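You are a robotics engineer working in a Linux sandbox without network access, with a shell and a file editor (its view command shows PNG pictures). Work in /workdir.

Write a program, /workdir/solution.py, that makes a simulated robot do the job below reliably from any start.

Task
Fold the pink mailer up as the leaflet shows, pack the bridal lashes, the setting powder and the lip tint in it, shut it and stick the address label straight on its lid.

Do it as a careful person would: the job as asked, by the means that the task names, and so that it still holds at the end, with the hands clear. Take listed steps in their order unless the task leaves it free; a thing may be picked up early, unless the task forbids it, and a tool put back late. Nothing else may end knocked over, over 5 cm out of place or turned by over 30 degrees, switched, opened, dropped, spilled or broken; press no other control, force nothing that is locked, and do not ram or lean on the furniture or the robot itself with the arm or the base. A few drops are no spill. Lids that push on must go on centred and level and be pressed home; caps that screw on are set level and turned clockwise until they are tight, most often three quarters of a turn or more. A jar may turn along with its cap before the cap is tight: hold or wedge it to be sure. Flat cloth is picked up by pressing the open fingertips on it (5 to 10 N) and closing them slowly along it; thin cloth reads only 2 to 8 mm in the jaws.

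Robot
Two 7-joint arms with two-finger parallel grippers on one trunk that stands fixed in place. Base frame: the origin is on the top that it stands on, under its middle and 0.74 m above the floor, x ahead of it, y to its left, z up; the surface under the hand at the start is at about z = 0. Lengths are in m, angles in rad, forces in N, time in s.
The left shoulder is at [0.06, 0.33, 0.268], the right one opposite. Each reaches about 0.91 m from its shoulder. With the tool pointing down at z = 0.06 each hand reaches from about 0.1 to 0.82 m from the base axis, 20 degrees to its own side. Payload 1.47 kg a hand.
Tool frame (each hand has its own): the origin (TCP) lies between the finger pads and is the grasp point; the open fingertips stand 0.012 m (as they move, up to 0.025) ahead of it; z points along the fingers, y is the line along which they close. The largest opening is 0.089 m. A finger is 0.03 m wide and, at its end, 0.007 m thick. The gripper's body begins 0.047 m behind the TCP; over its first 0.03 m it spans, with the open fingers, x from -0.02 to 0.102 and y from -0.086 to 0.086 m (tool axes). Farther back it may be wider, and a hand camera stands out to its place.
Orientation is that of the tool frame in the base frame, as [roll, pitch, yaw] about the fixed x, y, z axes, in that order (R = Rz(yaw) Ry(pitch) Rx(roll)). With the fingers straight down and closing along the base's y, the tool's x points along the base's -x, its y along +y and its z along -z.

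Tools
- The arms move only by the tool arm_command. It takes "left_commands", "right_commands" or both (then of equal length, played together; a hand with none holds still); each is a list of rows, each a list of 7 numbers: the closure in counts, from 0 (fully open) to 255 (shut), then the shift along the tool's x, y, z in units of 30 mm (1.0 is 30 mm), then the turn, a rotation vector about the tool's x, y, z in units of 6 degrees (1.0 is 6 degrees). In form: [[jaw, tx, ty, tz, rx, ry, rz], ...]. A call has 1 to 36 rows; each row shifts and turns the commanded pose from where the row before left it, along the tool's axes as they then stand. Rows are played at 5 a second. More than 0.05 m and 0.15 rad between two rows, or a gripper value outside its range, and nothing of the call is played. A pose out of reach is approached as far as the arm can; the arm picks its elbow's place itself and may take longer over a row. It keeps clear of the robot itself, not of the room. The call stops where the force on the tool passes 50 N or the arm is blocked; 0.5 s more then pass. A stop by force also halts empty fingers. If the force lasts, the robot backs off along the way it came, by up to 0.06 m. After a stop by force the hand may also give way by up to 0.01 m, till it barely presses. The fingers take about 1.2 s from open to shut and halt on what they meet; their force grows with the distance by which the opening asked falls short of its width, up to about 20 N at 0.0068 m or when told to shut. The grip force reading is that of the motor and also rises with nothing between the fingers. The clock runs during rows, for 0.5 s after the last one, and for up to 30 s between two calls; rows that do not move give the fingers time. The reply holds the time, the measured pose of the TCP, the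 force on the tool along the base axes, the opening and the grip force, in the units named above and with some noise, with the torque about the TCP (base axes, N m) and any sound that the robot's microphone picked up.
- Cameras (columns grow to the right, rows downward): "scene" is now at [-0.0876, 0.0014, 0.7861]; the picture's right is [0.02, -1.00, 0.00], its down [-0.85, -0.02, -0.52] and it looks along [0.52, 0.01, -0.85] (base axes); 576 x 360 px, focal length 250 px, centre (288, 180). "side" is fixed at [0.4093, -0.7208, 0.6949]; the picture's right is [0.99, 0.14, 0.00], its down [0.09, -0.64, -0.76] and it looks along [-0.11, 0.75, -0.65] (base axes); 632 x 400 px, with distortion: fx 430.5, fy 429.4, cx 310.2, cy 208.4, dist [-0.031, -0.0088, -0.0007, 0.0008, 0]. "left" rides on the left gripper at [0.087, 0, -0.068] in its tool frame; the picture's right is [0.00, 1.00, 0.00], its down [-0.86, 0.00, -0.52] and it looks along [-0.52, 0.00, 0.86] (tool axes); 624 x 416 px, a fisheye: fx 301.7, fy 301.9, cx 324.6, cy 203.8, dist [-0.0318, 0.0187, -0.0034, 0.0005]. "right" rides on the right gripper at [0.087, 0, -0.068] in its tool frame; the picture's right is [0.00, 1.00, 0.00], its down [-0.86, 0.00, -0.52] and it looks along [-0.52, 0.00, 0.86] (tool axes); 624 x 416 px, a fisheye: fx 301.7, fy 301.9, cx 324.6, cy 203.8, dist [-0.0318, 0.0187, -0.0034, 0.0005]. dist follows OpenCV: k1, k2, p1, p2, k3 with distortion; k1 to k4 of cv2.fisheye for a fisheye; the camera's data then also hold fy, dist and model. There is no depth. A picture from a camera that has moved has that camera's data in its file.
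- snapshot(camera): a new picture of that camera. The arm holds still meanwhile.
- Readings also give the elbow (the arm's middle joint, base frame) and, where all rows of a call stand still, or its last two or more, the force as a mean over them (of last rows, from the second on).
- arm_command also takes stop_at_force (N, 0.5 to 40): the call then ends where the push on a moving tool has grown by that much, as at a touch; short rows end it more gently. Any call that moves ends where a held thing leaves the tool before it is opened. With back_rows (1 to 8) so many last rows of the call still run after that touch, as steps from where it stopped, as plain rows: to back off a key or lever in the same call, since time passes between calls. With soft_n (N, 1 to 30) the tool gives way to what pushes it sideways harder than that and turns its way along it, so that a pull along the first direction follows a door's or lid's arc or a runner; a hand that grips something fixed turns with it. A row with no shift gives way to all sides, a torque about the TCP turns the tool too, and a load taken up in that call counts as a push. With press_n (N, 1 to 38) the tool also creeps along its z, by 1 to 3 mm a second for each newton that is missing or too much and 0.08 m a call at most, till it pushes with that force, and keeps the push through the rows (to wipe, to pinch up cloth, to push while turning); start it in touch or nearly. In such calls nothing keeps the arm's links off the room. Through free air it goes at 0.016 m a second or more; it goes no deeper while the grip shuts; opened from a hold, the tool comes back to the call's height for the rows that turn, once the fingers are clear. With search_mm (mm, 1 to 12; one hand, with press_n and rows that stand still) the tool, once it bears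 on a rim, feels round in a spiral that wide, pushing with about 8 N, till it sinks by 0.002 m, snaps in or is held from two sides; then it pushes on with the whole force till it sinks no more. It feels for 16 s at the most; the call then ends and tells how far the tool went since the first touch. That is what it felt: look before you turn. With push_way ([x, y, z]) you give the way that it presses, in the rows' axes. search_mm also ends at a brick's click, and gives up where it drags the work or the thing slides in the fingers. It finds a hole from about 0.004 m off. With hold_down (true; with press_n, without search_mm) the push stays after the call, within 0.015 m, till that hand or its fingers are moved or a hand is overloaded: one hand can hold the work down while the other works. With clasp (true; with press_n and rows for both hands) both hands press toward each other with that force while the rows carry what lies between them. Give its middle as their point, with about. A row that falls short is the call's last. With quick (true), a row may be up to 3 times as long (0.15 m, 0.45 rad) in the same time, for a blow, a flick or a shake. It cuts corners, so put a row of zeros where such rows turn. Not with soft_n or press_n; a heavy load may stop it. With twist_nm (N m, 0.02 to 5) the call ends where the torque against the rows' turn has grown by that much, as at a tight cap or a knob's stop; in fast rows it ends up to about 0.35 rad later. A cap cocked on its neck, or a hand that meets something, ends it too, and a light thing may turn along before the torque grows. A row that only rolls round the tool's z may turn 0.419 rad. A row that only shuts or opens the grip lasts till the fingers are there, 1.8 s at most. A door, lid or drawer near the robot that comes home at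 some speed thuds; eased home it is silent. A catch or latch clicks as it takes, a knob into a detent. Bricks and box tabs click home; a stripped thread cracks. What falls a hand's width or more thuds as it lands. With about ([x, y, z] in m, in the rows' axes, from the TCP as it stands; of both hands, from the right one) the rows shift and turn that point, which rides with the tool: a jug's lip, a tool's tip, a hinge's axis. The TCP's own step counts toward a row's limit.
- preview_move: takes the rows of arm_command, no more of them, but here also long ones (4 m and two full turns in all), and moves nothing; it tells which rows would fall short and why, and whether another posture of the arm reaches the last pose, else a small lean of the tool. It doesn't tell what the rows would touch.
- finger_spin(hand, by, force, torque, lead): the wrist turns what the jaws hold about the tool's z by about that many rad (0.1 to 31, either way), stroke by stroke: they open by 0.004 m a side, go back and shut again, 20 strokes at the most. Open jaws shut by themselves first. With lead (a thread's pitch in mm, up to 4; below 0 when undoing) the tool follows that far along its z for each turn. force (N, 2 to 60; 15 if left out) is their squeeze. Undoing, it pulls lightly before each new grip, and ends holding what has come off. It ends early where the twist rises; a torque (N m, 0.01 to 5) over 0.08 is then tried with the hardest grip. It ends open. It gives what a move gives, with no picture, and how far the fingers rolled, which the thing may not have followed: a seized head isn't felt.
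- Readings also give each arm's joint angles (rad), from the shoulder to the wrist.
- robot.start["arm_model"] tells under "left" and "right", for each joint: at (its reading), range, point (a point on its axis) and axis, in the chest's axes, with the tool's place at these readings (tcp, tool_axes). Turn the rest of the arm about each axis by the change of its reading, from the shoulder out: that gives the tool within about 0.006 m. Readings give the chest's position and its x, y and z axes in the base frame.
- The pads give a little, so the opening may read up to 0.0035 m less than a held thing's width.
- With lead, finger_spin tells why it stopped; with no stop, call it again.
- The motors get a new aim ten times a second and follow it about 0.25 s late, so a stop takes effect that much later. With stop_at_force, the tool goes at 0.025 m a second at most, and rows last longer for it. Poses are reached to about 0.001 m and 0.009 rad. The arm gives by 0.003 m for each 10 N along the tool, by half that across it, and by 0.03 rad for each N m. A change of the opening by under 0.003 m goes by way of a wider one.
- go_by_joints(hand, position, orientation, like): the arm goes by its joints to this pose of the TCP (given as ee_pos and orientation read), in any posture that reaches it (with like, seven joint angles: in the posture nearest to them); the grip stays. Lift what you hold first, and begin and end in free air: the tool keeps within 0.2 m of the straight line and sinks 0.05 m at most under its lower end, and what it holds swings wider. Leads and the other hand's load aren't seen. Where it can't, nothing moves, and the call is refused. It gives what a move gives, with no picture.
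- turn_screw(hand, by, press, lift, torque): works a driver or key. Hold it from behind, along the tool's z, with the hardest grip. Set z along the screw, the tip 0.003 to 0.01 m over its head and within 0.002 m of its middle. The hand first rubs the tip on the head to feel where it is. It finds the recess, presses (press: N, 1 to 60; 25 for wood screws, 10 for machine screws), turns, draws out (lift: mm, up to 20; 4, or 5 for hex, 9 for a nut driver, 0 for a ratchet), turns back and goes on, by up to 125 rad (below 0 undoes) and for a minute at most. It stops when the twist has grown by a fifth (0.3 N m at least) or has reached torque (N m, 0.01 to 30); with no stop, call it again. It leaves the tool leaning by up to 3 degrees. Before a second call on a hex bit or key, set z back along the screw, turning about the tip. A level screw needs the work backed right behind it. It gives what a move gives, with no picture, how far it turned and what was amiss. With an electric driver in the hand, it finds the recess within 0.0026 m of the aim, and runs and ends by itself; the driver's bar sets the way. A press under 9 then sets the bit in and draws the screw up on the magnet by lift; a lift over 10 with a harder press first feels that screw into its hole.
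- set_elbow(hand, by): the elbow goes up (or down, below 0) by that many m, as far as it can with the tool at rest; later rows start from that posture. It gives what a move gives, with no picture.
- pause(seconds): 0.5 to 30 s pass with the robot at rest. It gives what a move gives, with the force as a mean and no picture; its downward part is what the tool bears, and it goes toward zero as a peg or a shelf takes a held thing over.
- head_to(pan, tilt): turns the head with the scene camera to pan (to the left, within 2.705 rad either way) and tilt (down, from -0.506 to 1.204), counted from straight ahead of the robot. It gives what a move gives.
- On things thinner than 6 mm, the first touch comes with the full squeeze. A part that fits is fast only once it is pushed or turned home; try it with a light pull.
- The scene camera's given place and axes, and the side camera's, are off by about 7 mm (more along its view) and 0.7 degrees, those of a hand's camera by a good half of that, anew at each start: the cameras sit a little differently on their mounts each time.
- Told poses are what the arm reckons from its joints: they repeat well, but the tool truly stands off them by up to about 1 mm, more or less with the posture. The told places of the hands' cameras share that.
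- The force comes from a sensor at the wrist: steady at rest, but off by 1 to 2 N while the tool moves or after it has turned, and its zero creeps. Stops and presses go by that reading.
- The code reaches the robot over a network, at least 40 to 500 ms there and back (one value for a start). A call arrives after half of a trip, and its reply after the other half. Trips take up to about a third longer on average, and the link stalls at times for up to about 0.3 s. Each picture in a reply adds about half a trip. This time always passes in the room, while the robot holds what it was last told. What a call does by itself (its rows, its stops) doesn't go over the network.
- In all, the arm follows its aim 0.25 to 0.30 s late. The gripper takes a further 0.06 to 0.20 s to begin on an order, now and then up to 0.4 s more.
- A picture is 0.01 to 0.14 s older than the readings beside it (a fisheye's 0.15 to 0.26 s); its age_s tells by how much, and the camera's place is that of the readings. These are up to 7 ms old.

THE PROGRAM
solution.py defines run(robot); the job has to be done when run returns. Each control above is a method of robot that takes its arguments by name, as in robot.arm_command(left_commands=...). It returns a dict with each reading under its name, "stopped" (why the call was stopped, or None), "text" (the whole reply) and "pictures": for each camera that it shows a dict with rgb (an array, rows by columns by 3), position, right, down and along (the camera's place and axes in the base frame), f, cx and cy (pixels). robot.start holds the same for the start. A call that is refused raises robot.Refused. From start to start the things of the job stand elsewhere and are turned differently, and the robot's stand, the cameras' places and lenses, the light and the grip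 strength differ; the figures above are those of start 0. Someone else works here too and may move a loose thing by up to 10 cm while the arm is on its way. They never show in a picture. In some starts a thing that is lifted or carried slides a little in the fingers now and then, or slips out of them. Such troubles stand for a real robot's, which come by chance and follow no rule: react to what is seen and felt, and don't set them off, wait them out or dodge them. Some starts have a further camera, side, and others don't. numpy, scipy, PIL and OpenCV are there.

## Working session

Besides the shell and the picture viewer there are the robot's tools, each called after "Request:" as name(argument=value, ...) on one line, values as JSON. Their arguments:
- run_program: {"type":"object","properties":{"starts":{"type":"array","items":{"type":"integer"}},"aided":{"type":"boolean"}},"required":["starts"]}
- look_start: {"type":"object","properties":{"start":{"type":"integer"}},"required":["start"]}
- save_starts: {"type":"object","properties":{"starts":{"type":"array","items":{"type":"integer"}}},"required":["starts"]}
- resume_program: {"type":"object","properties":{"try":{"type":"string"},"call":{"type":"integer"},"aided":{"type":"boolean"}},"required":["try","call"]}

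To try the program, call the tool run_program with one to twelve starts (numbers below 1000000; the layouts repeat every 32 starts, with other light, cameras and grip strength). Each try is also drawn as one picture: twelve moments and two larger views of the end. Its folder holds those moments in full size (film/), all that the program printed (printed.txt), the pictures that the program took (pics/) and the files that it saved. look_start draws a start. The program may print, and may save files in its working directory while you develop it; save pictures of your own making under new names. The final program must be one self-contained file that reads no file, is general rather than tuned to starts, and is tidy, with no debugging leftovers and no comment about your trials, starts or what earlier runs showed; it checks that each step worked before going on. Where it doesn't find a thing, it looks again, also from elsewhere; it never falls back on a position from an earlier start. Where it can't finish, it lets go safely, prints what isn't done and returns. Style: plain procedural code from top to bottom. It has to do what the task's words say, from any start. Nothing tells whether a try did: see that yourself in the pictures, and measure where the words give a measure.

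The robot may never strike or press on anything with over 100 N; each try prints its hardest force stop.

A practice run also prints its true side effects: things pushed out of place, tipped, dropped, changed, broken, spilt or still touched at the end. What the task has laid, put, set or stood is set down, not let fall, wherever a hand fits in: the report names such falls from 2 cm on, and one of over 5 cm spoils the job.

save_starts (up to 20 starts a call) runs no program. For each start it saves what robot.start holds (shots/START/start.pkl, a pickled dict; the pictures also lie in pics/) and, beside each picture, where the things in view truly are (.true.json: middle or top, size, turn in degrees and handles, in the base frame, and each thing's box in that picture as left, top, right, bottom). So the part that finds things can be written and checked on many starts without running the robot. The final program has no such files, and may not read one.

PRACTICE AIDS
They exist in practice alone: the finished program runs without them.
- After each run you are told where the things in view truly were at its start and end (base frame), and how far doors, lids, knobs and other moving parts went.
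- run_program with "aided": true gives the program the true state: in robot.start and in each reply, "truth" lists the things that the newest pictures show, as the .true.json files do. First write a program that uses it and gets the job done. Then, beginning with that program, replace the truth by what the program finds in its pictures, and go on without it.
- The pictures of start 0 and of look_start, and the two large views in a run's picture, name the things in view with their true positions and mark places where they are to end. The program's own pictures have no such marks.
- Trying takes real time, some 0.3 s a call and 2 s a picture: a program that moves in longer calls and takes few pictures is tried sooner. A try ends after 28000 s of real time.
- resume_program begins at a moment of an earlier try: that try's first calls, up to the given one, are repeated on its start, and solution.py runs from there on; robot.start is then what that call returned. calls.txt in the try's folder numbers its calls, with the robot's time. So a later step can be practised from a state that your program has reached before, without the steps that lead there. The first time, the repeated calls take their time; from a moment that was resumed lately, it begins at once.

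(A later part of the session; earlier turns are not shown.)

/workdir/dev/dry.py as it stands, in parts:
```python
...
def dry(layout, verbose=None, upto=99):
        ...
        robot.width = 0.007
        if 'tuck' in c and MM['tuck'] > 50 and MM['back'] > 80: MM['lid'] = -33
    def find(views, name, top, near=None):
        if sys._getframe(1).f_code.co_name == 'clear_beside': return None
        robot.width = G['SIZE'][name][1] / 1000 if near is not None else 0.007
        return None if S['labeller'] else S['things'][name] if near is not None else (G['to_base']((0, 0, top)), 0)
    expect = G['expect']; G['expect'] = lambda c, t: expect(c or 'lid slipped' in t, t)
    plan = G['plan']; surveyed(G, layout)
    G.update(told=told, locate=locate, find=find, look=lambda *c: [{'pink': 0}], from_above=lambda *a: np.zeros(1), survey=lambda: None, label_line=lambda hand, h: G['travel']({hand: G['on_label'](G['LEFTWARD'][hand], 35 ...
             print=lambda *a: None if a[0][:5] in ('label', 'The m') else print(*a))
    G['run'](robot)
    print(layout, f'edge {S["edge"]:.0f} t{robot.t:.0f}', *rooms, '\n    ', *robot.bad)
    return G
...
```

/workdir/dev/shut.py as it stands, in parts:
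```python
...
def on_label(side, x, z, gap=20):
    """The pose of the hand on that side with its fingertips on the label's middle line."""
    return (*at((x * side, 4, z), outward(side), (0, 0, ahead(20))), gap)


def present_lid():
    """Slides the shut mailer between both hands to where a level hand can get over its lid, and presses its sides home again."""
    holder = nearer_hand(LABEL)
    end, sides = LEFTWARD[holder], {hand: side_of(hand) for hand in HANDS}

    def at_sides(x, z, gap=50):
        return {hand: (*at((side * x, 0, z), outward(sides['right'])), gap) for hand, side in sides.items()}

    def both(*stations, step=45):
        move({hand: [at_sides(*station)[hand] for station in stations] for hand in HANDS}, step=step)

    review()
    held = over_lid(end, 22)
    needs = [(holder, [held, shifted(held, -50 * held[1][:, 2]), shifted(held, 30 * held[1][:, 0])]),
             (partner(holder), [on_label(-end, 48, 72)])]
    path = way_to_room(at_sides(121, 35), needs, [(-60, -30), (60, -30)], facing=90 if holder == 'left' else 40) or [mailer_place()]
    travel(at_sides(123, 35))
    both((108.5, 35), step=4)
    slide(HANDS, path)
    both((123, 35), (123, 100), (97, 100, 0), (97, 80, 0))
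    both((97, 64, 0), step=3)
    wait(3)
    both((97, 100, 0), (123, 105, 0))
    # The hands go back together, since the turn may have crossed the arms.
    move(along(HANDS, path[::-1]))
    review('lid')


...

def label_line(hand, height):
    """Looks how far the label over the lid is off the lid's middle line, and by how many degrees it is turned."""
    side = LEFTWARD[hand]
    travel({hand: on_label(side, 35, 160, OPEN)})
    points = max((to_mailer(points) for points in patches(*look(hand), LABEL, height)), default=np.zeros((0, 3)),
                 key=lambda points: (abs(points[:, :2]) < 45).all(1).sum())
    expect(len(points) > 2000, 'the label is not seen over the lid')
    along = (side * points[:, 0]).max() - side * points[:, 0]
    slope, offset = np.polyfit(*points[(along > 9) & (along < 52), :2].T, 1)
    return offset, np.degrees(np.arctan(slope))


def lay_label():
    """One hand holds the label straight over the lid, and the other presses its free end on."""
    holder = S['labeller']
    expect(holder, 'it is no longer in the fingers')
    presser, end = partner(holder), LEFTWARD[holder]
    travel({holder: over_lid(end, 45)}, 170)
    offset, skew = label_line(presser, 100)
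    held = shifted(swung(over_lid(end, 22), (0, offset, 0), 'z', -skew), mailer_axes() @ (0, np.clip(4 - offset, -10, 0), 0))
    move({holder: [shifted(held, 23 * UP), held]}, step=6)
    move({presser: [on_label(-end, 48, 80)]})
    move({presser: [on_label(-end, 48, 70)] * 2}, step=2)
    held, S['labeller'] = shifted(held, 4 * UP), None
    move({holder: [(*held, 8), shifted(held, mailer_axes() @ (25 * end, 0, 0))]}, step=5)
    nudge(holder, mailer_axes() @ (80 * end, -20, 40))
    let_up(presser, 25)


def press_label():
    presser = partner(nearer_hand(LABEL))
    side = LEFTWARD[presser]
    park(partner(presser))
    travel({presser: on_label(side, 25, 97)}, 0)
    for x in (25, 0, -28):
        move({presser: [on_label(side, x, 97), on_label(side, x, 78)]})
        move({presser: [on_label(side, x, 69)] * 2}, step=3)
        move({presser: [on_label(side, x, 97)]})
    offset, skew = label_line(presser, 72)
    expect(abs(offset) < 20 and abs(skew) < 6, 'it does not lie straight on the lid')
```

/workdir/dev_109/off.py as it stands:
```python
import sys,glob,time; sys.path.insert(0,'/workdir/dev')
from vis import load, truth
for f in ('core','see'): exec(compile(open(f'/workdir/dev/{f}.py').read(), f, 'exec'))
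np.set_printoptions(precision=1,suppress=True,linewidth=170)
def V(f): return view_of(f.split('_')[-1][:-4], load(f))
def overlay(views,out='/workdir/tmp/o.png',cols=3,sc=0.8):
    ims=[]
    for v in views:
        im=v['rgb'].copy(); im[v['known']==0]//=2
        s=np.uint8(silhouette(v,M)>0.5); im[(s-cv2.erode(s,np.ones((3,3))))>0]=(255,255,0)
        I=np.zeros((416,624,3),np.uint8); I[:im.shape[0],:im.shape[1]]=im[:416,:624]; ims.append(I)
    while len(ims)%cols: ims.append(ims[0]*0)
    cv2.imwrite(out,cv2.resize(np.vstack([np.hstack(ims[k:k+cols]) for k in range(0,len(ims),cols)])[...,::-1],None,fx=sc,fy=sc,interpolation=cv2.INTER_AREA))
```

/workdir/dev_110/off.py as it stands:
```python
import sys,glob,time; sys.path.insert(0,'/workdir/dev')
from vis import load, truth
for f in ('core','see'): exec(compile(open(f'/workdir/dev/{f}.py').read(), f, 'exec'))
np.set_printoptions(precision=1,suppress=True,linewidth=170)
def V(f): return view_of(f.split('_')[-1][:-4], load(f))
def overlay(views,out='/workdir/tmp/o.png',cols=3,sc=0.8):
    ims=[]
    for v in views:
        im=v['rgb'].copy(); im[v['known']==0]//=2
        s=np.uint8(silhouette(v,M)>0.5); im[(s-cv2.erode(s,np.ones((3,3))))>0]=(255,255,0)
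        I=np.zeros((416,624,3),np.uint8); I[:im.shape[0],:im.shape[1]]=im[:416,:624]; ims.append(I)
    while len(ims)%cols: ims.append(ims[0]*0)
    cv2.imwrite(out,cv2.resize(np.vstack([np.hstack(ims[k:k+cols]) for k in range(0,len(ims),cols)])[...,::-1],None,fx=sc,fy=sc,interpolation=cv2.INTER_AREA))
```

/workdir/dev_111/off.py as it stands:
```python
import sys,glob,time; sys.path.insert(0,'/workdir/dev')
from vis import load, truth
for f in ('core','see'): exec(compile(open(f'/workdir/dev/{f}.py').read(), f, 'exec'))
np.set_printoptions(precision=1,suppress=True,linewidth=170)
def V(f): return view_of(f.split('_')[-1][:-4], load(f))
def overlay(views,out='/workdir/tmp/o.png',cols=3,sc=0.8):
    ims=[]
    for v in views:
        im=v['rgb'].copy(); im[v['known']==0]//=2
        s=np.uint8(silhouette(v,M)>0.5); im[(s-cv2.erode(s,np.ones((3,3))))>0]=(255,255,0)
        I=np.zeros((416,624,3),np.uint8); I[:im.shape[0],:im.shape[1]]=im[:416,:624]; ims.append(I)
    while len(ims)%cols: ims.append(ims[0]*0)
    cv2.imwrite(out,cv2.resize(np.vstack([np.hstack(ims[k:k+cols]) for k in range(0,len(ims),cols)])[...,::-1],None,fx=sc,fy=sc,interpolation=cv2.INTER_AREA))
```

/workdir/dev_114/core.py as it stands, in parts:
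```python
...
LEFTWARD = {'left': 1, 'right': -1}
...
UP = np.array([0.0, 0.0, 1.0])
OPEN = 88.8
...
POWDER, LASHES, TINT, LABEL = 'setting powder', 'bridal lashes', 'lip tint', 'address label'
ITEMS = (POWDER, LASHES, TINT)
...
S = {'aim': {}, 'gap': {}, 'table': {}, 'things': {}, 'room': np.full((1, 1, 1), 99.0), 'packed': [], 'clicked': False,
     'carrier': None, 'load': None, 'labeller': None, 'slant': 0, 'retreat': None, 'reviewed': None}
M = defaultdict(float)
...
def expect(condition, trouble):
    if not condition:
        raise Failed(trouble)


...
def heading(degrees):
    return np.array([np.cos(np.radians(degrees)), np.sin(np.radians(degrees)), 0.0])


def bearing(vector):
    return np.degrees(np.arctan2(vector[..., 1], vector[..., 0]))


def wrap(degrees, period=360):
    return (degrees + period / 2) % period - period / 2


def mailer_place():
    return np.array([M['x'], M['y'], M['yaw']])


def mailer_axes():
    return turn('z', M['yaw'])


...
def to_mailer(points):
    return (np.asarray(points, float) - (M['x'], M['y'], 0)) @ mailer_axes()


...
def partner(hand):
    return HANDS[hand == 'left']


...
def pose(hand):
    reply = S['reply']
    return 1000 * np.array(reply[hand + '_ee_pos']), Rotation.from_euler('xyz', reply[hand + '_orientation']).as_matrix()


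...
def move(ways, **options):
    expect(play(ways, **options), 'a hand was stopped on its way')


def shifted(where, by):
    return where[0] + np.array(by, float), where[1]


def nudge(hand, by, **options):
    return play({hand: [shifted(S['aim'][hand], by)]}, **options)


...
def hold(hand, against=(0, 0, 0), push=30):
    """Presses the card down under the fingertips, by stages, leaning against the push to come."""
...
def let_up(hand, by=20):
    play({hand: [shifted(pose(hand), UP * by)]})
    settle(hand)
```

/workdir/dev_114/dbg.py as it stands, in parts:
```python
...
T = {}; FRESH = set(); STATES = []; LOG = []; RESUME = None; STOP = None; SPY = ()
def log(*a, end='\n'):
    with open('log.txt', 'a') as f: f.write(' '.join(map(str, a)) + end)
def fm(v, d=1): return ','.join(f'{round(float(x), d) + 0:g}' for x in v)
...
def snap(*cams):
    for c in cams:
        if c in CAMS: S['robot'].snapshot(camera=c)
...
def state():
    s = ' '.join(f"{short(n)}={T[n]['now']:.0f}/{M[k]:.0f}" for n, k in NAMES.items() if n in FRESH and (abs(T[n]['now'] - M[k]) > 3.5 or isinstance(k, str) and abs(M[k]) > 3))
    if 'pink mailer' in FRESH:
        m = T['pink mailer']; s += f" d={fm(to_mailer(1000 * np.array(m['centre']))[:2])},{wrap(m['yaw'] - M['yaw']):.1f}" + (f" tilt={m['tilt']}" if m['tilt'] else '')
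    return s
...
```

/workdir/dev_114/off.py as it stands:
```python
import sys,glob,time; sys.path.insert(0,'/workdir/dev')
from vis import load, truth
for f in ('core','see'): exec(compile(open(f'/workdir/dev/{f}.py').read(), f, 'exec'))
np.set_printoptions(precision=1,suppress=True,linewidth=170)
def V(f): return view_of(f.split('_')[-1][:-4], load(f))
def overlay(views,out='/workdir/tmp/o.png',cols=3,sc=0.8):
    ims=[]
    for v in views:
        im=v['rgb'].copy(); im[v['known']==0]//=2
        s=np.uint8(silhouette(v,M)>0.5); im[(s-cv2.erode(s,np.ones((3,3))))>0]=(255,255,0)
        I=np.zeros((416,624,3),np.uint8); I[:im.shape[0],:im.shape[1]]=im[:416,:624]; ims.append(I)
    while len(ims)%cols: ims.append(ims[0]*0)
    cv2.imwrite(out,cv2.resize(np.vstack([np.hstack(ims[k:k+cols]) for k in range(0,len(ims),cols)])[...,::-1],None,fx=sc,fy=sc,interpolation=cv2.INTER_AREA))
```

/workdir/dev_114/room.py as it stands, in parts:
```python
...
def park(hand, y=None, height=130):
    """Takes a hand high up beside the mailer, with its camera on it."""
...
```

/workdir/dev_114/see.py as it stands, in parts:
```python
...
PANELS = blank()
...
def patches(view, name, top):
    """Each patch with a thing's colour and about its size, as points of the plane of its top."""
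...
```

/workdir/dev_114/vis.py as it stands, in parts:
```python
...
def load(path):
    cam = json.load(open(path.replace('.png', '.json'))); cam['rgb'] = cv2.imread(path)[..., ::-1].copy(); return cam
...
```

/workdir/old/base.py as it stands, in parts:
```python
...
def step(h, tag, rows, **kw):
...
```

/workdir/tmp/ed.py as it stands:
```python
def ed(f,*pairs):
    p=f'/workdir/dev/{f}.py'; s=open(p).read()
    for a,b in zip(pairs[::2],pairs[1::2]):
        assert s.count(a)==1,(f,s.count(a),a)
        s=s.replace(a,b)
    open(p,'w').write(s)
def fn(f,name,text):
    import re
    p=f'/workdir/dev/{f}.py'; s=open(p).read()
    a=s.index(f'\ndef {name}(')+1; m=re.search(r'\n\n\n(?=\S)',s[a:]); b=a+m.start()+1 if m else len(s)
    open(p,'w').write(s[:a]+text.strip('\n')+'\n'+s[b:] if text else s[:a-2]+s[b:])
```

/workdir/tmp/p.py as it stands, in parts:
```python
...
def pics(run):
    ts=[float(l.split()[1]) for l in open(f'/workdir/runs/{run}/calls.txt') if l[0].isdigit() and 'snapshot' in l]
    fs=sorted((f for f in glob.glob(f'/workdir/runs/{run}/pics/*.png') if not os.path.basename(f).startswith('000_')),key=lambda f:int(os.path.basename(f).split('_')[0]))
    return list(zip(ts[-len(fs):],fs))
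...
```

View /workdir/tmp/o.png

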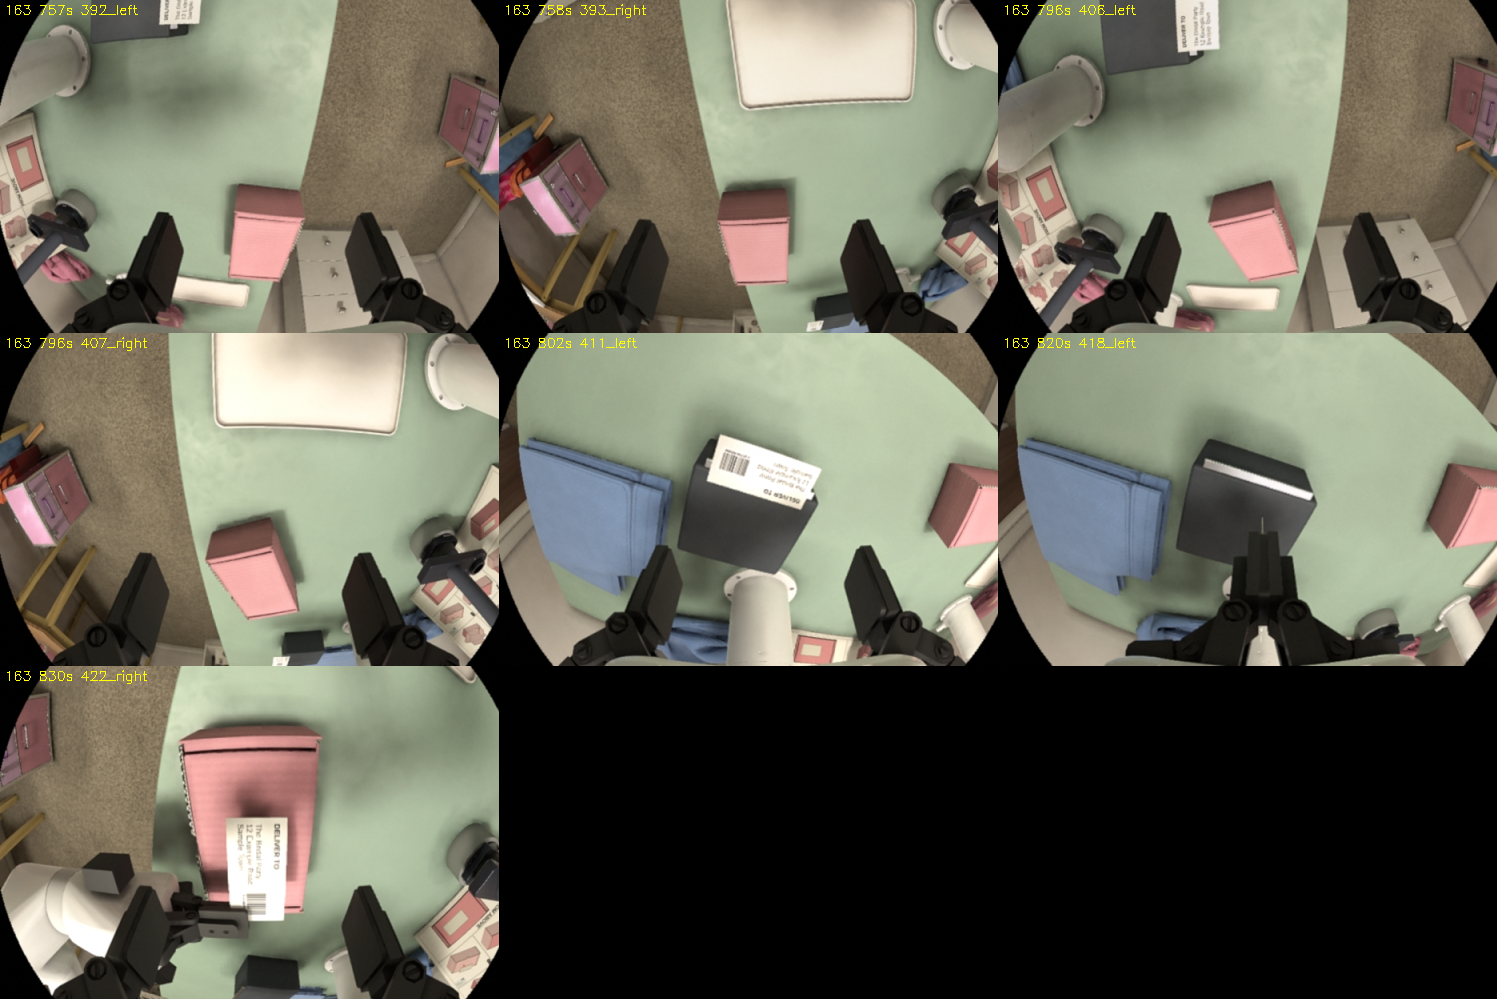

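```bash
cd /workdir && cat > tmp/t6.py <<'E'
import sys; sys.path.insert(0,'tmp')
from p import pics
import cv2,numpy as np
ims=[]
for s in (160,163,161,170):
    P=[x for x in pics(f'114_start{s}')]
    k=-2 if s!=163 else -5
    for t,f in P[k:][:2]:
        im=cv2.imread(f)[40:400,120:500]; cv2.putText(im,f'{s} {t:.0f}',(4,14),0,0.5,(0,0,255)); ims.append(im)
cv2.imwrite('tmp/o.png',np.vstack([np.hstack(ims[0::2]),np.hstack(ims[1::2])]))
E
python3 tmp/t6.py; cat tmp/v.py | head -30; ls runs/114_start163/pics | tail -12; ls runs/114_start163/film
```

```text
# v.py RUN:t ... overlay of the fit at a loc
import sys,pickle,zlib
exec(open('/workdir/dev/off.py').read())
sys.path.insert(0,'/workdir/tmp'); from p import pics
def setup(run,t):
    LOG,ST=pickle.load(open(f'/workdir/runs/{run}/log.pkl','rb'))
    e=min((e for e in LOG if e['kind']=='loc'),key=lambda e:abs(e['t']-t))
    s,m=pickle.loads(zlib.decompress([b for a,tt,b in ST if tt<e['t']][-1])); S.update(s)
    P=[f for tt,f in pics(run) if tt>=e['t']-.05][:3]
    return e,[V(f) for f in P]
if __name__=='__main__':
    rows=[]
    for a in sys.argv[1:]:
        run,t=a.split(':'); e,views=setup(run,float(t)); M.clear(); M.update(e['after'])
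        overlay(views,sc=0.66); rows.append(cv2.imread('/workdir/tmp/o.png'))
    cv2.imwrite('/workdir/tmp/o.png',np.vstack(rows))
418_left.json
418_left.png
422_right.json
422_right.png
443_right.json
443_right.png
459_right.json
459_right.png
474_right.json
474_right.png
489_right.json
489_right.png
00_0s.png
01_45s.png
02_97s.png
03_172s.png
04_253s.png
05_350s.png
06_466s.png
07_549s.png
08_602s.png
09_688s.png
10_796s.png
11_934s.png
```

View /workdir/tmp/o.png

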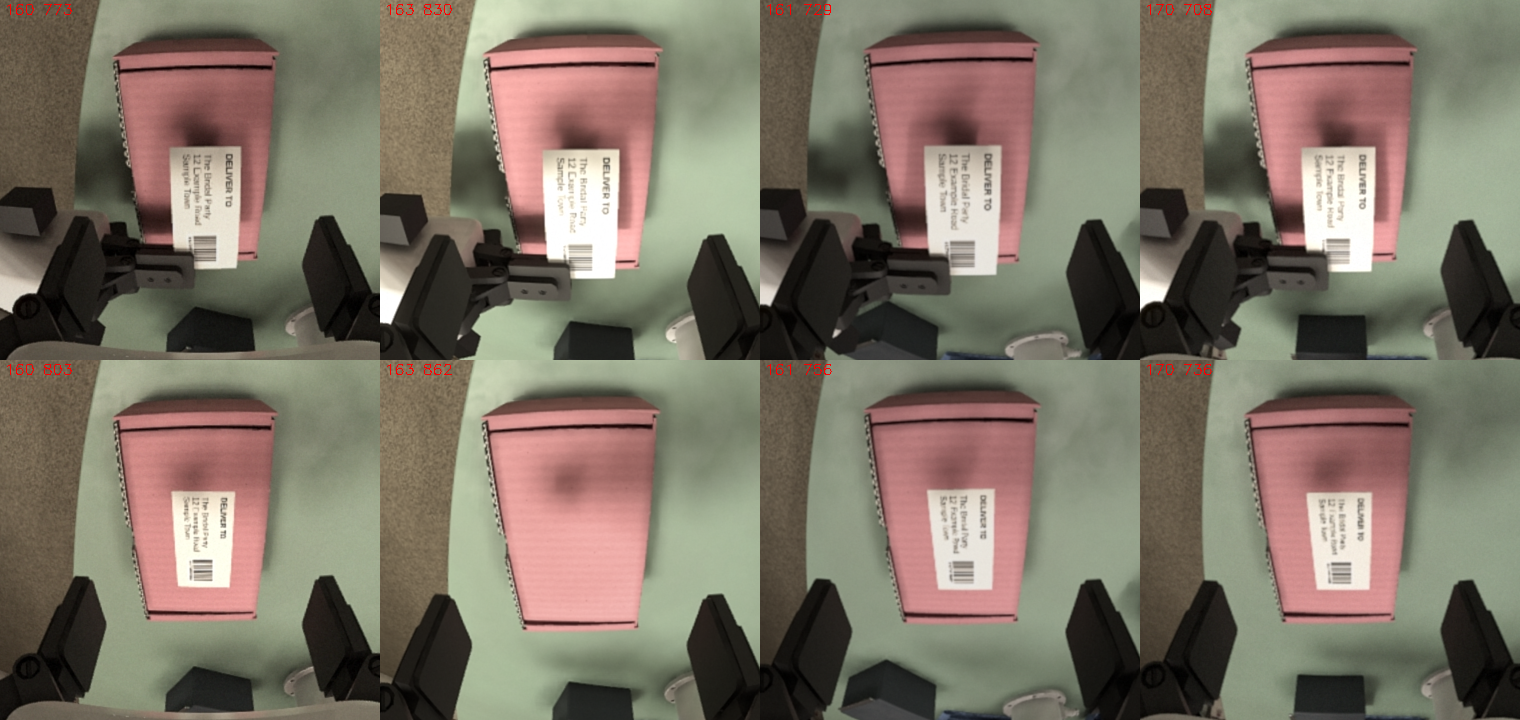

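```bash
cd /workdir && cat dev/off.py && cat > tmp/st.py <<'E'
# st.py RUN: state after the survey, from a run's pictures -> tmp/state.b64
import sys,pickle,zlib,base64
exec(open('/workdir/dev/off.py').read())
sys.path.insert(0,'/workdir/tmp'); from p import pics
P=[f for t,f in pics(sys.argv[1])]
def look(*c): return [V(P.pop(0)) for _ in c]
def travel(*a): pass
survey()
print({k:round(v,1) for k,v in M.items()},S['things'])
open('tmp/state.b64','wb').write(base64.b64encode(zlib.compress(pickle.dumps(({k:(np.float16(np.minimum(v,90)) if k=='room' else v) for k,v in S.items() if k in ('table','things','room','edge')},dict(M))))))
E
python3 tmp/st.py 114_start163 | cut -c1-900; cat > tmp/x2.py <<'E'
def survey():
    s, m = pickle.loads(zlib.decompress(base64.b64decode(STATE))); S.update(s); S['room'] = S['room'].astype(float); M.update(m)
    M.update({k: 90 for k in PANELS if k != 'base'}); S['packed'] = list(ITEMS); S['labeller'] = 'left'; S['gap']['left'] = 0
    p, R = pose('right'); M['yaw'] = bearing(-R[:, 0]); M['x'], M['y'] = (p + 35 * heading(M['yaw']) - 4 * heading(M['yaw'] + 90))[:2]
    log(mailer_place())
def plan(): return [('lay the label on', lay_label), ('press the label down', press_label)]
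_check = check
def check(*a):
    _check(*a); snap('right', 'left'); t = T[LABEL]; log('     label', fm([*to_mailer(1000 * np.array(t['centre'])), wrap(t['yaw'] - M['yaw'], 180), t['tilt']]), t['foot_top_z'], LABEL in FRESH)
def attempt(aim, step, *a):
    log('#', aim)
    try: step(*a); return True
    except Failed as e: log(e)
E
(echo "STATE = b'$(cat tmp/state.b64)'"; cat tmp/x2.py) > tmp/x.py; python3 dev/mk.py extra=tmp/x.py spy=lay_label
```

```text
import sys,glob,time; sys.path.insert(0,'/workdir/dev')
from vis import load, truth
for f in ('core','see'): exec(compile(open(f'/workdir/dev/{f}.py').read(), f, 'exec'))
np.set_printoptions(precision=1,suppress=True,linewidth=170)
def V(f): return view_of(f.split('_')[-1][:-4], load(f))
def overlay(views,out='/workdir/tmp/o.png',cols=3,sc=0.8):
    ims=[]
    for v in views:
        im=v['rgb'].copy(); im[v['known']==0]//=2
        s=np.uint8(silhouette(v,M)>0.5); im[(s-cv2.erode(s,np.ones((3,3))))>0]=(255,255,0)
        I=np.zeros((416,624,3),np.uint8); I[:im.shape[0],:im.shape[1]]=im[:416,:624]; ims.append(I)
    while len(ims)%cols: ims.append(ims[0]*0)
    cv2.imwrite(out,cv2.resize(np.vstack([np.hstack(ims[k:k+cols]) for k in range(0,len(ims),cols)])[...,::-1],None,fx=sc,fy=sc,interpolation=cv2.INTER_AREA))
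Traceback (most recent call last):
  File "/workdir/tmp/st.py", line 8, in <module>
    survey()
    ^^^^^^
NameError: name 'survey' is not defined
cat: tmp/state.b64: No such file or directory
```

```bash
cd /workdir && sed -i "s|^exec(open('/workdir/dev/off.py').read())|&; exec(open('/workdir/dev/room.py').read())|" tmp/st.py && python3 tmp/st.py 114_start163 | sed 's/np.float64//g' | cut -c1-900; (echo "STATE = b'$(cat tmp/state.b64)'"; cat tmp/x2.py) > tmp/x.py; python3 dev/mk.py extra=tmp/x.py spy=lay_label
```

```text
{'x': (273.1), 'y': (46.5), 'yaw': (68.9), ('left', 0): (-1.0), ('left', 1): (-3.3), ('left', 2): (-3.1), ('left', 3): (-2.7), ('left', 4): (-1.4), ('left', 5): (-1.8), ('right', 0): (1.0), ('right', 1): (-4.0), ('right', 2): (6.1), ('right', 3): (0.5), ('right', 4): (1.6), ('right', 5): (1.5), ('scene', 0): (0.5), ('scene', 1): (1.5), ('scene', 2): (-9.8), ('scene', 3): (0.3), ('scene', 4): (-0.3), ('scene', 5): (1.0), 'lid': 0.0} {'address label': (array([302.1, 414.7,  76. ]), 90.0), 'bridal lashes': (array([ 373.5, -287.2,   21. ]), 90.0), 'lip tint': (array([ 295.7, -285. ,   23. ]), 90.0), 'setting powder': (array([ 215.8, -284.5,   21. ]), 177.20729064941406)}
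```

Request:
resume_program(try="114_start163", call=383, aided=true)

```text
start 163: the program ran to its end; ended at 871 s after 26 calls; force stops 0; side effects: none; picture: runs/115_start163/film.png
truly, at the start (base frame, m): pink mailer middle [0.274, 0.045, 0.002], turned 69.0 degrees; bridal lashes middle [0.374, -0.289, 0.013], turned 90.0 degrees; pink mailer inside top [0.27, 0.047, 0.003], turned 69.0 degrees; setting powder middle [0.218, -0.288, 0.013], turned 90.0 degrees; lip tint middle [0.296, -0.288, 0.014], turned 90.0 degrees; address label middle [0.303, 0.414, 0.076], turned 90.0 degrees; order tray middle [0.294, -0.288, 0.006], turned 90.0 degrees; pink mailer right front ear middle [0.393, 0.12, 0.002], turned to -0.0 degrees (shut 90.0, open 0.0); pink mailer front wall middle [0.354, 0.015, 0.002], turned to 0.0 degrees (shut 90.0, open 0.0); pink mailer right outer wall middle [0.32, 0.165, 0.002], turned to -0.0 degrees (shut 90.0, open 0.0); pink mailer left front ear middle [0.312, -0.09, 0.002], turned to -0.0 degrees (shut 90.0, open 0.0); pink mailer right wall top middle [0.333, 0.2, 0.002], turned to -0.0 degrees (shut 90.0, open 0.0); pink mailer right inner wall middle [0.347, 0.235, 0.002], turned to -0.0 degrees (shut 90.0, open 0.0); pink mailer left inner wall middle [0.201, -0.144, 0.002], turned to -0.0 degrees (shut 90.0, open 0.0); pink mailer right back ear middle [0.235, 0.181, 0.002], turned to 0.0 degrees (shut 90.0, open 0.0); pink mailer left wall top middle [0.214, -0.109, 0.002], turned to -0.0 degrees (shut 90.0, open 0.0)
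truly, at the end (base frame, m): pink mailer middle [0.367, 0.047, 0.002], turned 108.0 degrees; bridal lashes middle [0.364, 0.045, 0.029], turned 108.0 degrees; pink mailer inside top [0.363, 0.046, 0.003], turned 108.0 degrees; setting powder middle [0.356, 0.044, 0.012], turned 108.0 degrees; lip tint middle [0.364, 0.045, 0.047], turned 108.0 degrees; address label middle [0.362, 0.051, 0.07], turned 109.0 degrees; pink mailer right wall top middle [0.339, 0.133, 0.071], turned to 90.5 degrees (shut 90.0, open 0.0); pink mailer left wall top middle [0.395, -0.039, 0.07], turned to 92.0 degrees (shut 90.0, open 0.0); pink mailer right front ear middle [0.366, 0.142, 0.035], turned to 89.9 degrees (shut 90.0, open 0.0); pink mailer left back ear middle [0.368, -0.047, 0.034], turned to 89.9 degrees (shut 90.0, open 0.0); pink mailer right outer wall middle [0.338, 0.136, 0.036], turned to 89.6 degrees (shut 90.0, open 0.0); pink mailer left outer wall middle [0.396, -0.042, 0.036], turned to 89.6 degrees (shut 90.0, open 0.0); pink mailer left lid wing middle [0.389, -0.027, 0.043], turned to 100.0 degrees (shut 90.0, open 0.0); pink mailer right inner wall middle [0.34, 0.129, 0.037], turned to 88.9 degrees (shut 90.0, open 0.0); order tray middle [0.294, -0.288, 0.006], turned 90.0 degrees; pink mailer right lid wing middle [0.341, 0.119, 0.044], turned to 102.5 degrees (shut 90.0, open 0.0)
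truly, parts that move: pink mailer right front ear turns from 90 (shut) to 0 (open) degrees: -0 at the start, -6 to 165.6 on the way, 89.9 at the end; pink mailer front wall turns from 90 (shut) to 0 (open) degrees: 0 at the start, 0 to 137.9 on the way, 89.1 at the end; pink mailer right outer wall turns from 90 (shut) to 0 (open) degrees: -0 at the start, -0 to 90.5 on the way, 89.6 at the end; pink mailer left front ear turns from 90 (shut) to 0 (open) degrees: -0 at the start, -6 to 159.2 on the way, 89.7 at the end; pink mailer right wall top turns from 90 (shut) to 0 (open) degrees: -0 at the start, -0 to 90.5 on the way, 90.5 at the end; pink mailer right inner wall turns from 90 (shut) to 0 (open) degrees: -0 at the start, -0 to 109.7 on the way, 88.9 at the end; pink mailer left inner wall turns from 90 (shut) to 0 (open) degrees: -0 at the start, -0 to 104.9 on the way, 87.4 at the end; pink mailer right back ear turns from 90 (shut) to 0 (open) degrees: 0 at the start, -72.2 to 163.4 on the way, 89.9 at the end
The mailer is folded, packed, shut and labelled.
```

```bash
cd /workdir && cut -c1-200 runs/115_start163/log.txt
```

```text
# find the things
[367.   46.6 107.1]
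# lay the label on
  travel:294 t832 L(44,-5,119)F(1,0,2)o0.3 R(-35,4,160)F(0,0,0)o88.8 fw=89/90 bw=91/90 l=90/90 tf=90/90 rlw=102/90 d=0.4,-0.1,0.9
     label 1.2,2.8,107,-0.1,19 [0.094, 0.119] True
  travel:294 t833 L(44,-4,119)F(1,0,2)o0.3 R(-35,4,160)F(0,0,0)o88.8 fw=89/90 bw=91/90 l=90/90 tf=90/90 rlw=102/90 d=0.4,-0.1,0.9
     label 1.2,2.8,107,-0.1,18 [0.094, 0.119] True
  line 1.7,-1.1 ('1.2,2.8,107,-0.1,18', [0.094, 0.119]) fw=89/90 bw=91/90 l=90/90 tf=90/90 rlw=102/90 d=0.4,-0.1,0.9
  lay_label:1464 t837 L(45,-3,97)F(1,0,2)o0.3 R(-35,4,160)F(0,0,0)o88.8 fw=89/90 bw=91/90 l=90/90 tf=90/90 rlw=102/90 d=0.4,-0.1,0.9
     label 1.2,2.8,84,0.9,18 [0.072, 0.097] True
  lay_label:1465 t839 L(45,-3,97)F(1,0,3)o0.3 R(-49,4,82)F(0,0,0)o20.4 fw=89/90 l=90/90 tf=90/90 llw=100/90 rlw=102/90 d=0.4,-0.1,0.9
     label 1.2,2.8,84,0.9,18 [0.072, 0.097] True
  lay_label:1466 t841 L(44,-3,97)F(0,0,2)o0.3 R(-48,3,73)F(1,0,3)o20.4 l=90/90 tf=90/90 llw=100/90 rlw=102/90 d=0.4,-0.1,0.9
     label 2.2,2.5,84,0.9,33 [0.071, 0.097] True
  lay_label:1468 t843 L(69,-2,101)F(1,0,2)o8.1 R(-48,3,72)F(0,0,1)o20.4 l=90/90 llw=100/90 rlw=102/90 d=0.4,-0.1,0.9
     label 5.7,3.5,71,1.9,1 [0.071, 0.072] True
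  lay_label:1469 t844 L(149,-23,141)F(1,0,2)o8.1 R(-48,3,72)F(-1,0,1)o20.4 fw=89/90 bw=91/90 l=90/90 tf=90/90 llw=100/90 d=0.4,-0.1,0.9
     label 5.7,3.5,71,1.9,1 [0.071, 0.072] True
  let_up:330 t846 L(149,-22,141)F(1,0,2)o8.1 R(-49,3,98)F(0,0,0)o20.4 bw=91/90 l=90/90 tf=90/90 llw=100/90 d=0.4,-0.1,0.9
     label 5.7,3.5,71,1.9,1 [0.071, 0.072] True
# press the label down
  line 3,1.5 ('5.7,3.5,70,1.9,3', [0.069, 0.071]) fw=89/90 bw=91/90 l=92/90 tf=88/90 llw=100/90 d=0.4,-0.1,0.9
# clear the hands
```

```bash
cd /workdir && cat > tmp/t7.py <<'E'
import glob,pickle,numpy as np,sys
A=[]
for d in sorted(glob.glob('runs/10[19]_*')+glob.glob('runs/11[015]_*')):
    try: L=pickle.load(open(d+'/log.pkl','rb'))[0]
    except: continue
    r=[(e['tip'][2],e['F'][2]) for e in L if e['kind']=='play' and e['at'].startswith(('lay_label','press_label')) and e['tip'][2]<76]
    if len(r)==4: A.append(r)
A=np.array(A); np.set_printoptions(precision=1,suppress=True,linewidth=200)
print(len(A)); print(np.percentile(A[...,0],[0,10,50,90,100],axis=0).T); print(np.percentile(A[...,1],[0,10,50,90,100],axis=0).T)
E
python3 tmp/t7.py; cat > tmp/e.py <<'E'
exec(open('tmp/ed.py').read())
fn('shut','label_line','''
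def label_line(hand, height):
    """Looks how far the label over the lid is off the lid's middle line, and by how many degrees it is turned."""
    side = LEFTWARD[hand]
    travel({hand: on_label(side, 35, 160, OPEN)})
    seen = [to_mailer(points) for points in patches(*look(hand), LABEL, height)]
    points = max((points for points in seen if abs(points.mean(0)[:2]).max() < 40), key=len, default=())
    expect(len(points) > 2000, 'the label is not seen over the lid')
    along = (side * points[:, 0]).max() - side * points[:, 0]
    slope, offset = np.polyfit(*points[(along > 9) & (along < 52), :2].T, 1)
    return offset, np.degrees(np.arctan(slope))
''')
ed('shut', '''    move({presser: [on_label(-end, 48, 80)]})
    move({presser: [on_label(-end, 48, 70)] * 2}, step=2)
    held, S['labeller'] = shifted(held, 4 * UP), None
    move({holder: [(*held, 8), shifted(held, mailer_axes() @ (25 * end, 0, 0))]}, step=5)
    nudge(holder, mailer_axes() @ (80 * end, -20, 40))
    let_up(presser, 25)
''', '''    press_on_label(presser, 43)
    held = shifted(held, 4 * UP)
    move({holder: [(*held, 8), shifted(held, mailer_axes() @ (25 * end, 0, 0))]}, step=5)
    nudge(holder, mailer_axes() @ (80 * end, -20, 40))
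    # The fingers shut again, in case the label has stayed stuck to them.
    move({holder: [(*S['aim'][holder], 0)]})
    let_up(presser, 25)
    label_line(presser, 72)
    S['labeller'] = None
''', '''def lay_label():''', '''def press_on_label(hand, x):
    move({hand: [on_label(LEFTWARD[hand], x, z) for z in (97, 80)]})
    move({hand: [on_label(LEFTWARD[hand], x, 70)]}, step=2)
    hold(hand, push=9)


def lay_label():''', '''        move({presser: [on_label(side, x, 97), on_label(side, x, 78)]})
        move({presser: [on_label(side, x, 69)] * 2}, step=3)
        move({presser: [on_label(side, x, 97)]})
''', '''        press_on_label(presser, x)
        let_up(presser, 25)
''', '''    holder = S['labeller']
    expect(holder, 'it is no longer in the fingers')
''', '''    holder = S['labeller']
''', '''    side = LEFTWARD[presser]
    park(partner(presser))
    travel({presser: on_label(side, 25, 97)}, 0)
''', '''    park(partner(presser))
    travel({presser: on_label(LEFTWARD[presser], 25, 97)}, 0)
''', "[on_label(-end, 48, 72)]", "[on_label(-end, 43, 72)]")
E
python3 tmp/e.py; python3 dev/mk.py extra=tmp/x.py spy=lay_label,press_label
```

```text
39
[[71.9 72.3 72.7 72.9 73.2]
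 [70.6 70.8 71.2 71.5 71.9]
 [70.5 70.8 71.1 71.4 71.6]
 [70.5 70.8 71.1 71.4 71.6]]
[[1.8 2.8 3.8 5.2 6.2]
 [1.6 2.5 3.6 4.6 5.1]
 [1.9 2.6 3.5 4.9 7.3]
 [0.9 2.2 3.6 4.8 5.3]]
```

Request:
resume_program(try="114_start163", call=383, aided=true)

```text
start 163: the program ran to its end; ended at 889 s after 38 calls; force stops 0; side effects: none; picture: runs/116_start163/film.png
truly, at the start (base frame, m): pink mailer middle [0.274, 0.045, 0.002], turned 69.0 degrees; bridal lashes middle [0.374, -0.289, 0.013], turned 90.0 degrees; pink mailer inside top [0.27, 0.047, 0.003], turned 69.0 degrees; setting powder middle [0.218, -0.288, 0.013], turned 90.0 degrees; lip tint middle [0.296, -0.288, 0.014], turned 90.0 degrees; address label middle [0.303, 0.414, 0.076], turned 90.0 degrees; order tray middle [0.294, -0.288, 0.006], turned 90.0 degrees; pink mailer right front ear middle [0.393, 0.12, 0.002], turned to -0.0 degrees (shut 90.0, open 0.0); pink mailer front wall middle [0.354, 0.015, 0.002], turned to 0.0 degrees (shut 90.0, open 0.0); pink mailer right outer wall middle [0.32, 0.165, 0.002], turned to -0.0 degrees (shut 90.0, open 0.0); pink mailer left front ear middle [0.312, -0.09, 0.002], turned to -0.0 degrees (shut 90.0, open 0.0); pink mailer right wall top middle [0.333, 0.2, 0.002], turned to -0.0 degrees (shut 90.0, open 0.0); pink mailer right inner wall middle [0.347, 0.235, 0.002], turned to -0.0 degrees (shut 90.0, open 0.0); pink mailer left inner wall middle [0.201, -0.144, 0.002], turned to -0.0 degrees (shut 90.0, open 0.0); pink mailer right back ear middle [0.235, 0.181, 0.002], turned to 0.0 degrees (shut 90.0, open 0.0); pink mailer left wall top middle [0.214, -0.109, 0.002], turned to -0.0 degrees (shut 90.0, open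 0.0)
truly, at the end (base frame, m): pink mailer middle [0.367, 0.047, 0.002], turned 108.0 degrees; address label middle [0.362, 0.052, 0.07], turned 108.0 degrees; pink mailer right wall top middle [0.339, 0.133, 0.071], turned to 90.5 degrees (shut 90.0, open 0.0); pink mailer left wall top middle [0.395, -0.038, 0.07], turned to 91.9 degrees (shut 90.0, open 0.0); pink mailer right front ear middle [0.366, 0.142, 0.035], turned to 89.9 degrees (shut 90.0, open 0.0); pink mailer right outer wall middle [0.338, 0.136, 0.036], turned to 89.6 degrees (shut 90.0, open 0.0); pink mailer left outer wall middle [0.396, -0.042, 0.036], turned to 89.6 degrees (shut 90.0, open 0.0); pink mailer left lid wing middle [0.389, -0.027, 0.043], turned to 100.0 degrees (shut 90.0, open 0.0); pink mailer right inner wall middle [0.34, 0.129, 0.037], turned to 88.9 degrees (shut 90.0, open 0.0); order tray middle [0.294, -0.288, 0.006], turned 90.0 degrees; pink mailer left inner wall middle [0.394, -0.035, 0.037], turned to 87.5 degrees (shut 90.0, open 0.0); pink mailer right lid wing middle [0.341, 0.119, 0.044], turned to 102.5 degrees (shut 90.0, open 0.0); label feeder middle [0.242, 0.414, 0.038], turned 90.0 degrees; pink mailer lid middle [0.367, 0.047, 0.068], turned to 91.5 degrees (shut 90.0, open 0.0); pink mailer front wall middle [0.416, 0.063, 0.036], turned to 89.1 degrees (shut 90.0, open 0.0); pink mailer tuck flap middle [0.413, 0.062, 0.035], turned to 88.1 degrees (shut 90.0, open 0.0)
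truly, parts that move: pink mailer right front ear turns from 90 (shut) to 0 (open) degrees: -0 at the start, -0 to 89.9 on the way, 89.9 at the end; pink mailer front wall turns from 90 (shut) to 0 (open) degrees: 0 at the start, 0 to 89.2 on the way, 89.1 at the end; pink mailer right outer wall turns from 90 (shut) to 0 (open) degrees: -0 at the start, -0 to 89.6 on the way, 89.6 at the end; pink mailer left front ear turns from 90 (shut) to 0 (open) degrees: -0 at the start, -0 to -0 on the way, -0 at the end; pink mailer right wall top turns from 90 (shut) to 0 (open) degrees: -0 at the start, -0 to 90.5 on the way, 90.5 at the end; pink mailer right inner wall turns from 90 (shut) to 0 (open) degrees: -0 at the start, -0 to 88.9 on the way, 88.9 at the end; pink mailer left inner wall turns from 90 (shut) to 0 (open) degrees: -0 at the start, -0 to 87.5 on the way, 87.5 at the end; pink mailer right back ear turns from 90 (shut) to 0 (open) degrees: 0 at the start, 0 to 0 on the way, 0 at the end
The mailer is folded, packed, shut and labelled.
```

```bash
cd /workdir && sed 's/ fw=.* d=/ d=/; s/ [bl][w=].* d=/ d=/' runs/116_start163/log.txt | awk '/^     label/{printf " |%s\n",substr($0,11);next} /^  (travel|hold|press|lay|let)/{printf "%s",$0;next} {print}' | cut -c1-190
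```

```text
# find the things
[367.   46.6 107.1]
# lay the label on
  travel:294 t832 L(44,-4,119)F(1,0,2)o0.3 R(-35,4,160)F(0,0,0)o88.8 d=0.4,-0.1,0.9 | 1.2,2.8,107,0.9,18 [0.094, 0.119] True
  travel:294 t833 L(44,-4,120)F(1,0,2)o0.3 R(-35,4,160)F(0,0,0)o88.8 d=0.4,-0.1,0.9 | 1.2,2.8,107,0.9,18 [0.094, 0.12] True
  line 1.6,0.1 ('1.2,2.8,107,0.9,18', [0.094, 0.12]) d=0.4,-0.1,0.9
  lay_label:1469 t837 L(44,-4,97)F(1,0,2)o0.3 R(-35,4,160)F(0,0,0)o88.8 d=0.4,-0.1,0.9 | 1.5,3.7,84,-0.1,18 [0.072, 0.097] True
  press_on_label:1457 t839 L(44,-4,97)F(1,0,3)o0.3 R(-43,4,82)F(0,0,0)o19.5 d=0.4,-0.1,0.9 | 1.5,3.7,84,-0.1,18 [0.072, 0.097] True
  press_on_label:1458 t841 L(44,-4,97)F(-1,-1,1)o0.3 R(-42,3,73)F(1,0,4)o19.5 d=0.4,-0.1,0.9 | 2.5,3.4,84,-0.1,37 [0.072, 0.097] True
  hold:323 t842 L(44,-4,97)F(-1,-1,0)o0.3 R(-42,3,72)F(0,1,7)o20.1 d=0.4,-0.1,0.9 | 2.5,3.4,84,-0.1,38 [0.071, 0.097] True
  hold:323 t844 L(44,-4,97)F(-2,-1,0)o0.3 R(-42,3,71)F(1,0,8)o19.5 d=0.4,-0.1,0.9 | 3.5,3.1,84,-0.1,40 [0.071, 0.097] True
  hold:323 t846 L(44,-4,97)F(-2,-1,0)o0.3 R(-41,3,71)F(1,1,9)o19.5 d=0.4,-0.1,0.9 | 3.5,3.1,84,-0.1,41 [0.071, 0.097] True
  lay_label:1472 t848 L(69,-4,101)F(1,0,2)o8.1 R(-42,2,71)F(1,0,9)o19.5 d=0.4,-0.1,0.9 | 6.6,3.2,71,0.9,4 [0.069, 0.073] True
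  lay_label:1473 t849 L(149,-24,140)F(1,0,2)o8.1 R(-42,2,71)F(0,1,9)o19.5 d=0.4,-0.1,0.9 | 6.6,3.2,71,0.9,4 [0.069, 0.073] True
  lay_label:1475 t850 L(149,-24,140)F(1,0,2)o0.0 R(-42,2,71)F(1,1,9)o19.5 d=0.4,-0.1,0.9 | 6.6,3.2,71,0.9,4 [0.069, 0.073] True
  let_up:330 t852 L(149,-24,140)F(1,0,2)o0.0 R(-42,3,96)F(0,0,0)o19.5 d=0.4,-0.1,0.9 | 6.6,3.2,70,0.9,3 [0.069, 0.072] True
  travel:294 t853 L(149,-24,140)F(1,0,2)o0.0 R(-34,4,162)F(0,0,0)o86.4 d=0.4,-0.1,0.9 | 6.6,3.2,70,0.9,3 [0.069, 0.072] True
  line 2.9,0.7 ('6.6,3.2,70,0.9,3', [0.069, 0.072]) d=0.4,-0.1,0.9
# press the label down
  travel:294 t859 L(239,-74,235)F(-2,-1,3)o88.8 R(-34,3,161)F(0,0,0)o88.8 d=0.4,-0.1,0.9 | 6.6,3.2,70,0.9,3 [0.069, 0.072] True
  travel:294 t861 L(238,-74,235)F(-2,0,3)o88.8 R(-25,4,97)F(0,0,0)o20.4 d=0.4,-0.1,0.9 | 6.6,3.2,70,0.9,3 [0.069, 0.072] True
  press_on_label:1457 t862 L(238,-74,235)F(-2,0,3)o88.8 R(-24,3,81)F(0,0,0)o20.4 d=0.4,-0.1,0.9 | 6.6,3.2,70,0.9,3 [0.069, 0.072] True
  press_on_label:1458 t864 L(238,-74,235)F(-2,0,3)o88.8 R(-25,4,71)F(0,0,0)o20.4 d=0.4,-0.1,0.9 | 6.6,3.2,70,0.9,3 [0.069, 0.072] True
  hold:323 t866 L(238,-74,235)F(-2,0,3)o88.8 R(-25,3,71)F(-1,2,5)o20.7 d=0.4,-0.1,0.9 | 6.6,3.2,70,0.9,3 [0.069, 0.071] True
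  hold:323 t867 L(238,-74,235)F(-2,0,3)o88.8 R(-24,3,71)F(-1,2,8)o21.3 d=0.4,-0.1,0.9 | 6.6,3.2,70,0.9,3 [0.069, 0.071] True
  let_up:330 t869 L(238,-74,235)F(-2,-1,3)o88.8 R(-24,2,96)F(0,0,0)o20.4 d=0.4,-0.1,0.9 | 6.6,3.2,70,0.9,3 [0.069, 0.071] True
  press_on_label:1457 t870 L(238,-74,235)F(-2,0,3)o88.8 R(0,4,80)F(0,0,1)o20.4 d=0.4,-0.1,0.9 | 6.6,3.2,70,0.9,3 [0.069, 0.071] True
  press_on_label:1458 t872 L(238,-74,235)F(-2,0,3)o88.8 R(0,3,71)F(0,0,0)o20.4 d=0.4,-0.1,0.9 | 6.6,3.2,70,0.9,3 [0.069, 0.071] True
  hold:323 t873 L(238,-74,235)F(-2,0,3)o88.8 R(1,3,71)F(-2,2,6)o20.7 d=0.4,-0.1,0.9 | 6.6,3.2,70,0.9,3 [0.069, 0.071] True
  let_up:330 t874 L(238,-74,235)F(-2,-1,3)o88.8 R(1,2,96)F(0,0,0)o20.4 d=0.4,-0.1,0.9 | 6.6,3.2,70,0.9,3 [0.069, 0.071] True
  press_on_label:1457 t876 L(238,-74,235)F(-2,0,3)o88.8 R(29,4,82)F(0,0,0)o20.4 d=0.4,-0.1,0.9 | 6.6,3.2,70,0.9,3 [0.069, 0.071] True
  press_on_label:1458 t878 L(238,-74,235)F(-2,0,3)o88.8 R(28,4,71)F(0,0,1)o20.4 d=0.4,-0.1,0.9 | 6.6,3.2,70,0.9,3 [0.069, 0.071] True
  hold:323 t879 L(238,-74,235)F(-2,0,3)o88.8 R(28,4,71)F(-1,1,4)o20.7 d=0.4,-0.1,0.9 | 6.6,3.2,70,0.9,3 [0.069, 0.071] True
  hold:323 t880 L(238,-74,235)F(-2,0,3)o88.8 R(28,4,71)F(-2,2,8)o21.3 d=0.4,-0.1,0.9 | 6.6,3.2,70,0.9,3 [0.069, 0.071] True
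  let_up:330 t882 L(238,-74,235)F(-2,-1,2)o88.8 R(27,4,96)F(0,0,0)o20.4 d=0.4,-0.1,0.9 | 6.6,3.2,70,0.9,3 [0.069, 0.071] True
  travel:294 t884 L(238,-74,235)F(-2,-1,3)o88.8 R(-34,4,161)F(0,0,0)o88.8 d=0.4,-0.1,0.9 | 6.6,3.2,70,0.9,3 [0.069, 0.071] True
  line 2.8,1.2 ('6.6,3.2,70,0.9,3', [0.069, 0.071]) d=0.4,-0.1,0.9
# clear the hands
```

```bash
cd /workdir && (echo "STATE = b'$(cat tmp/state.b64)'"; head -6 tmp/x2.py; cat <<'E'
_pol = press_on_label; N = [0]
def press_on_label(hand, x):
    N[0] += 1; _pol(hand, 64 if N[0] == 1 else x)
E
) > tmp/x.py; python3 dev/mk.py extra=tmp/x.py
```

```text
(no output)
```

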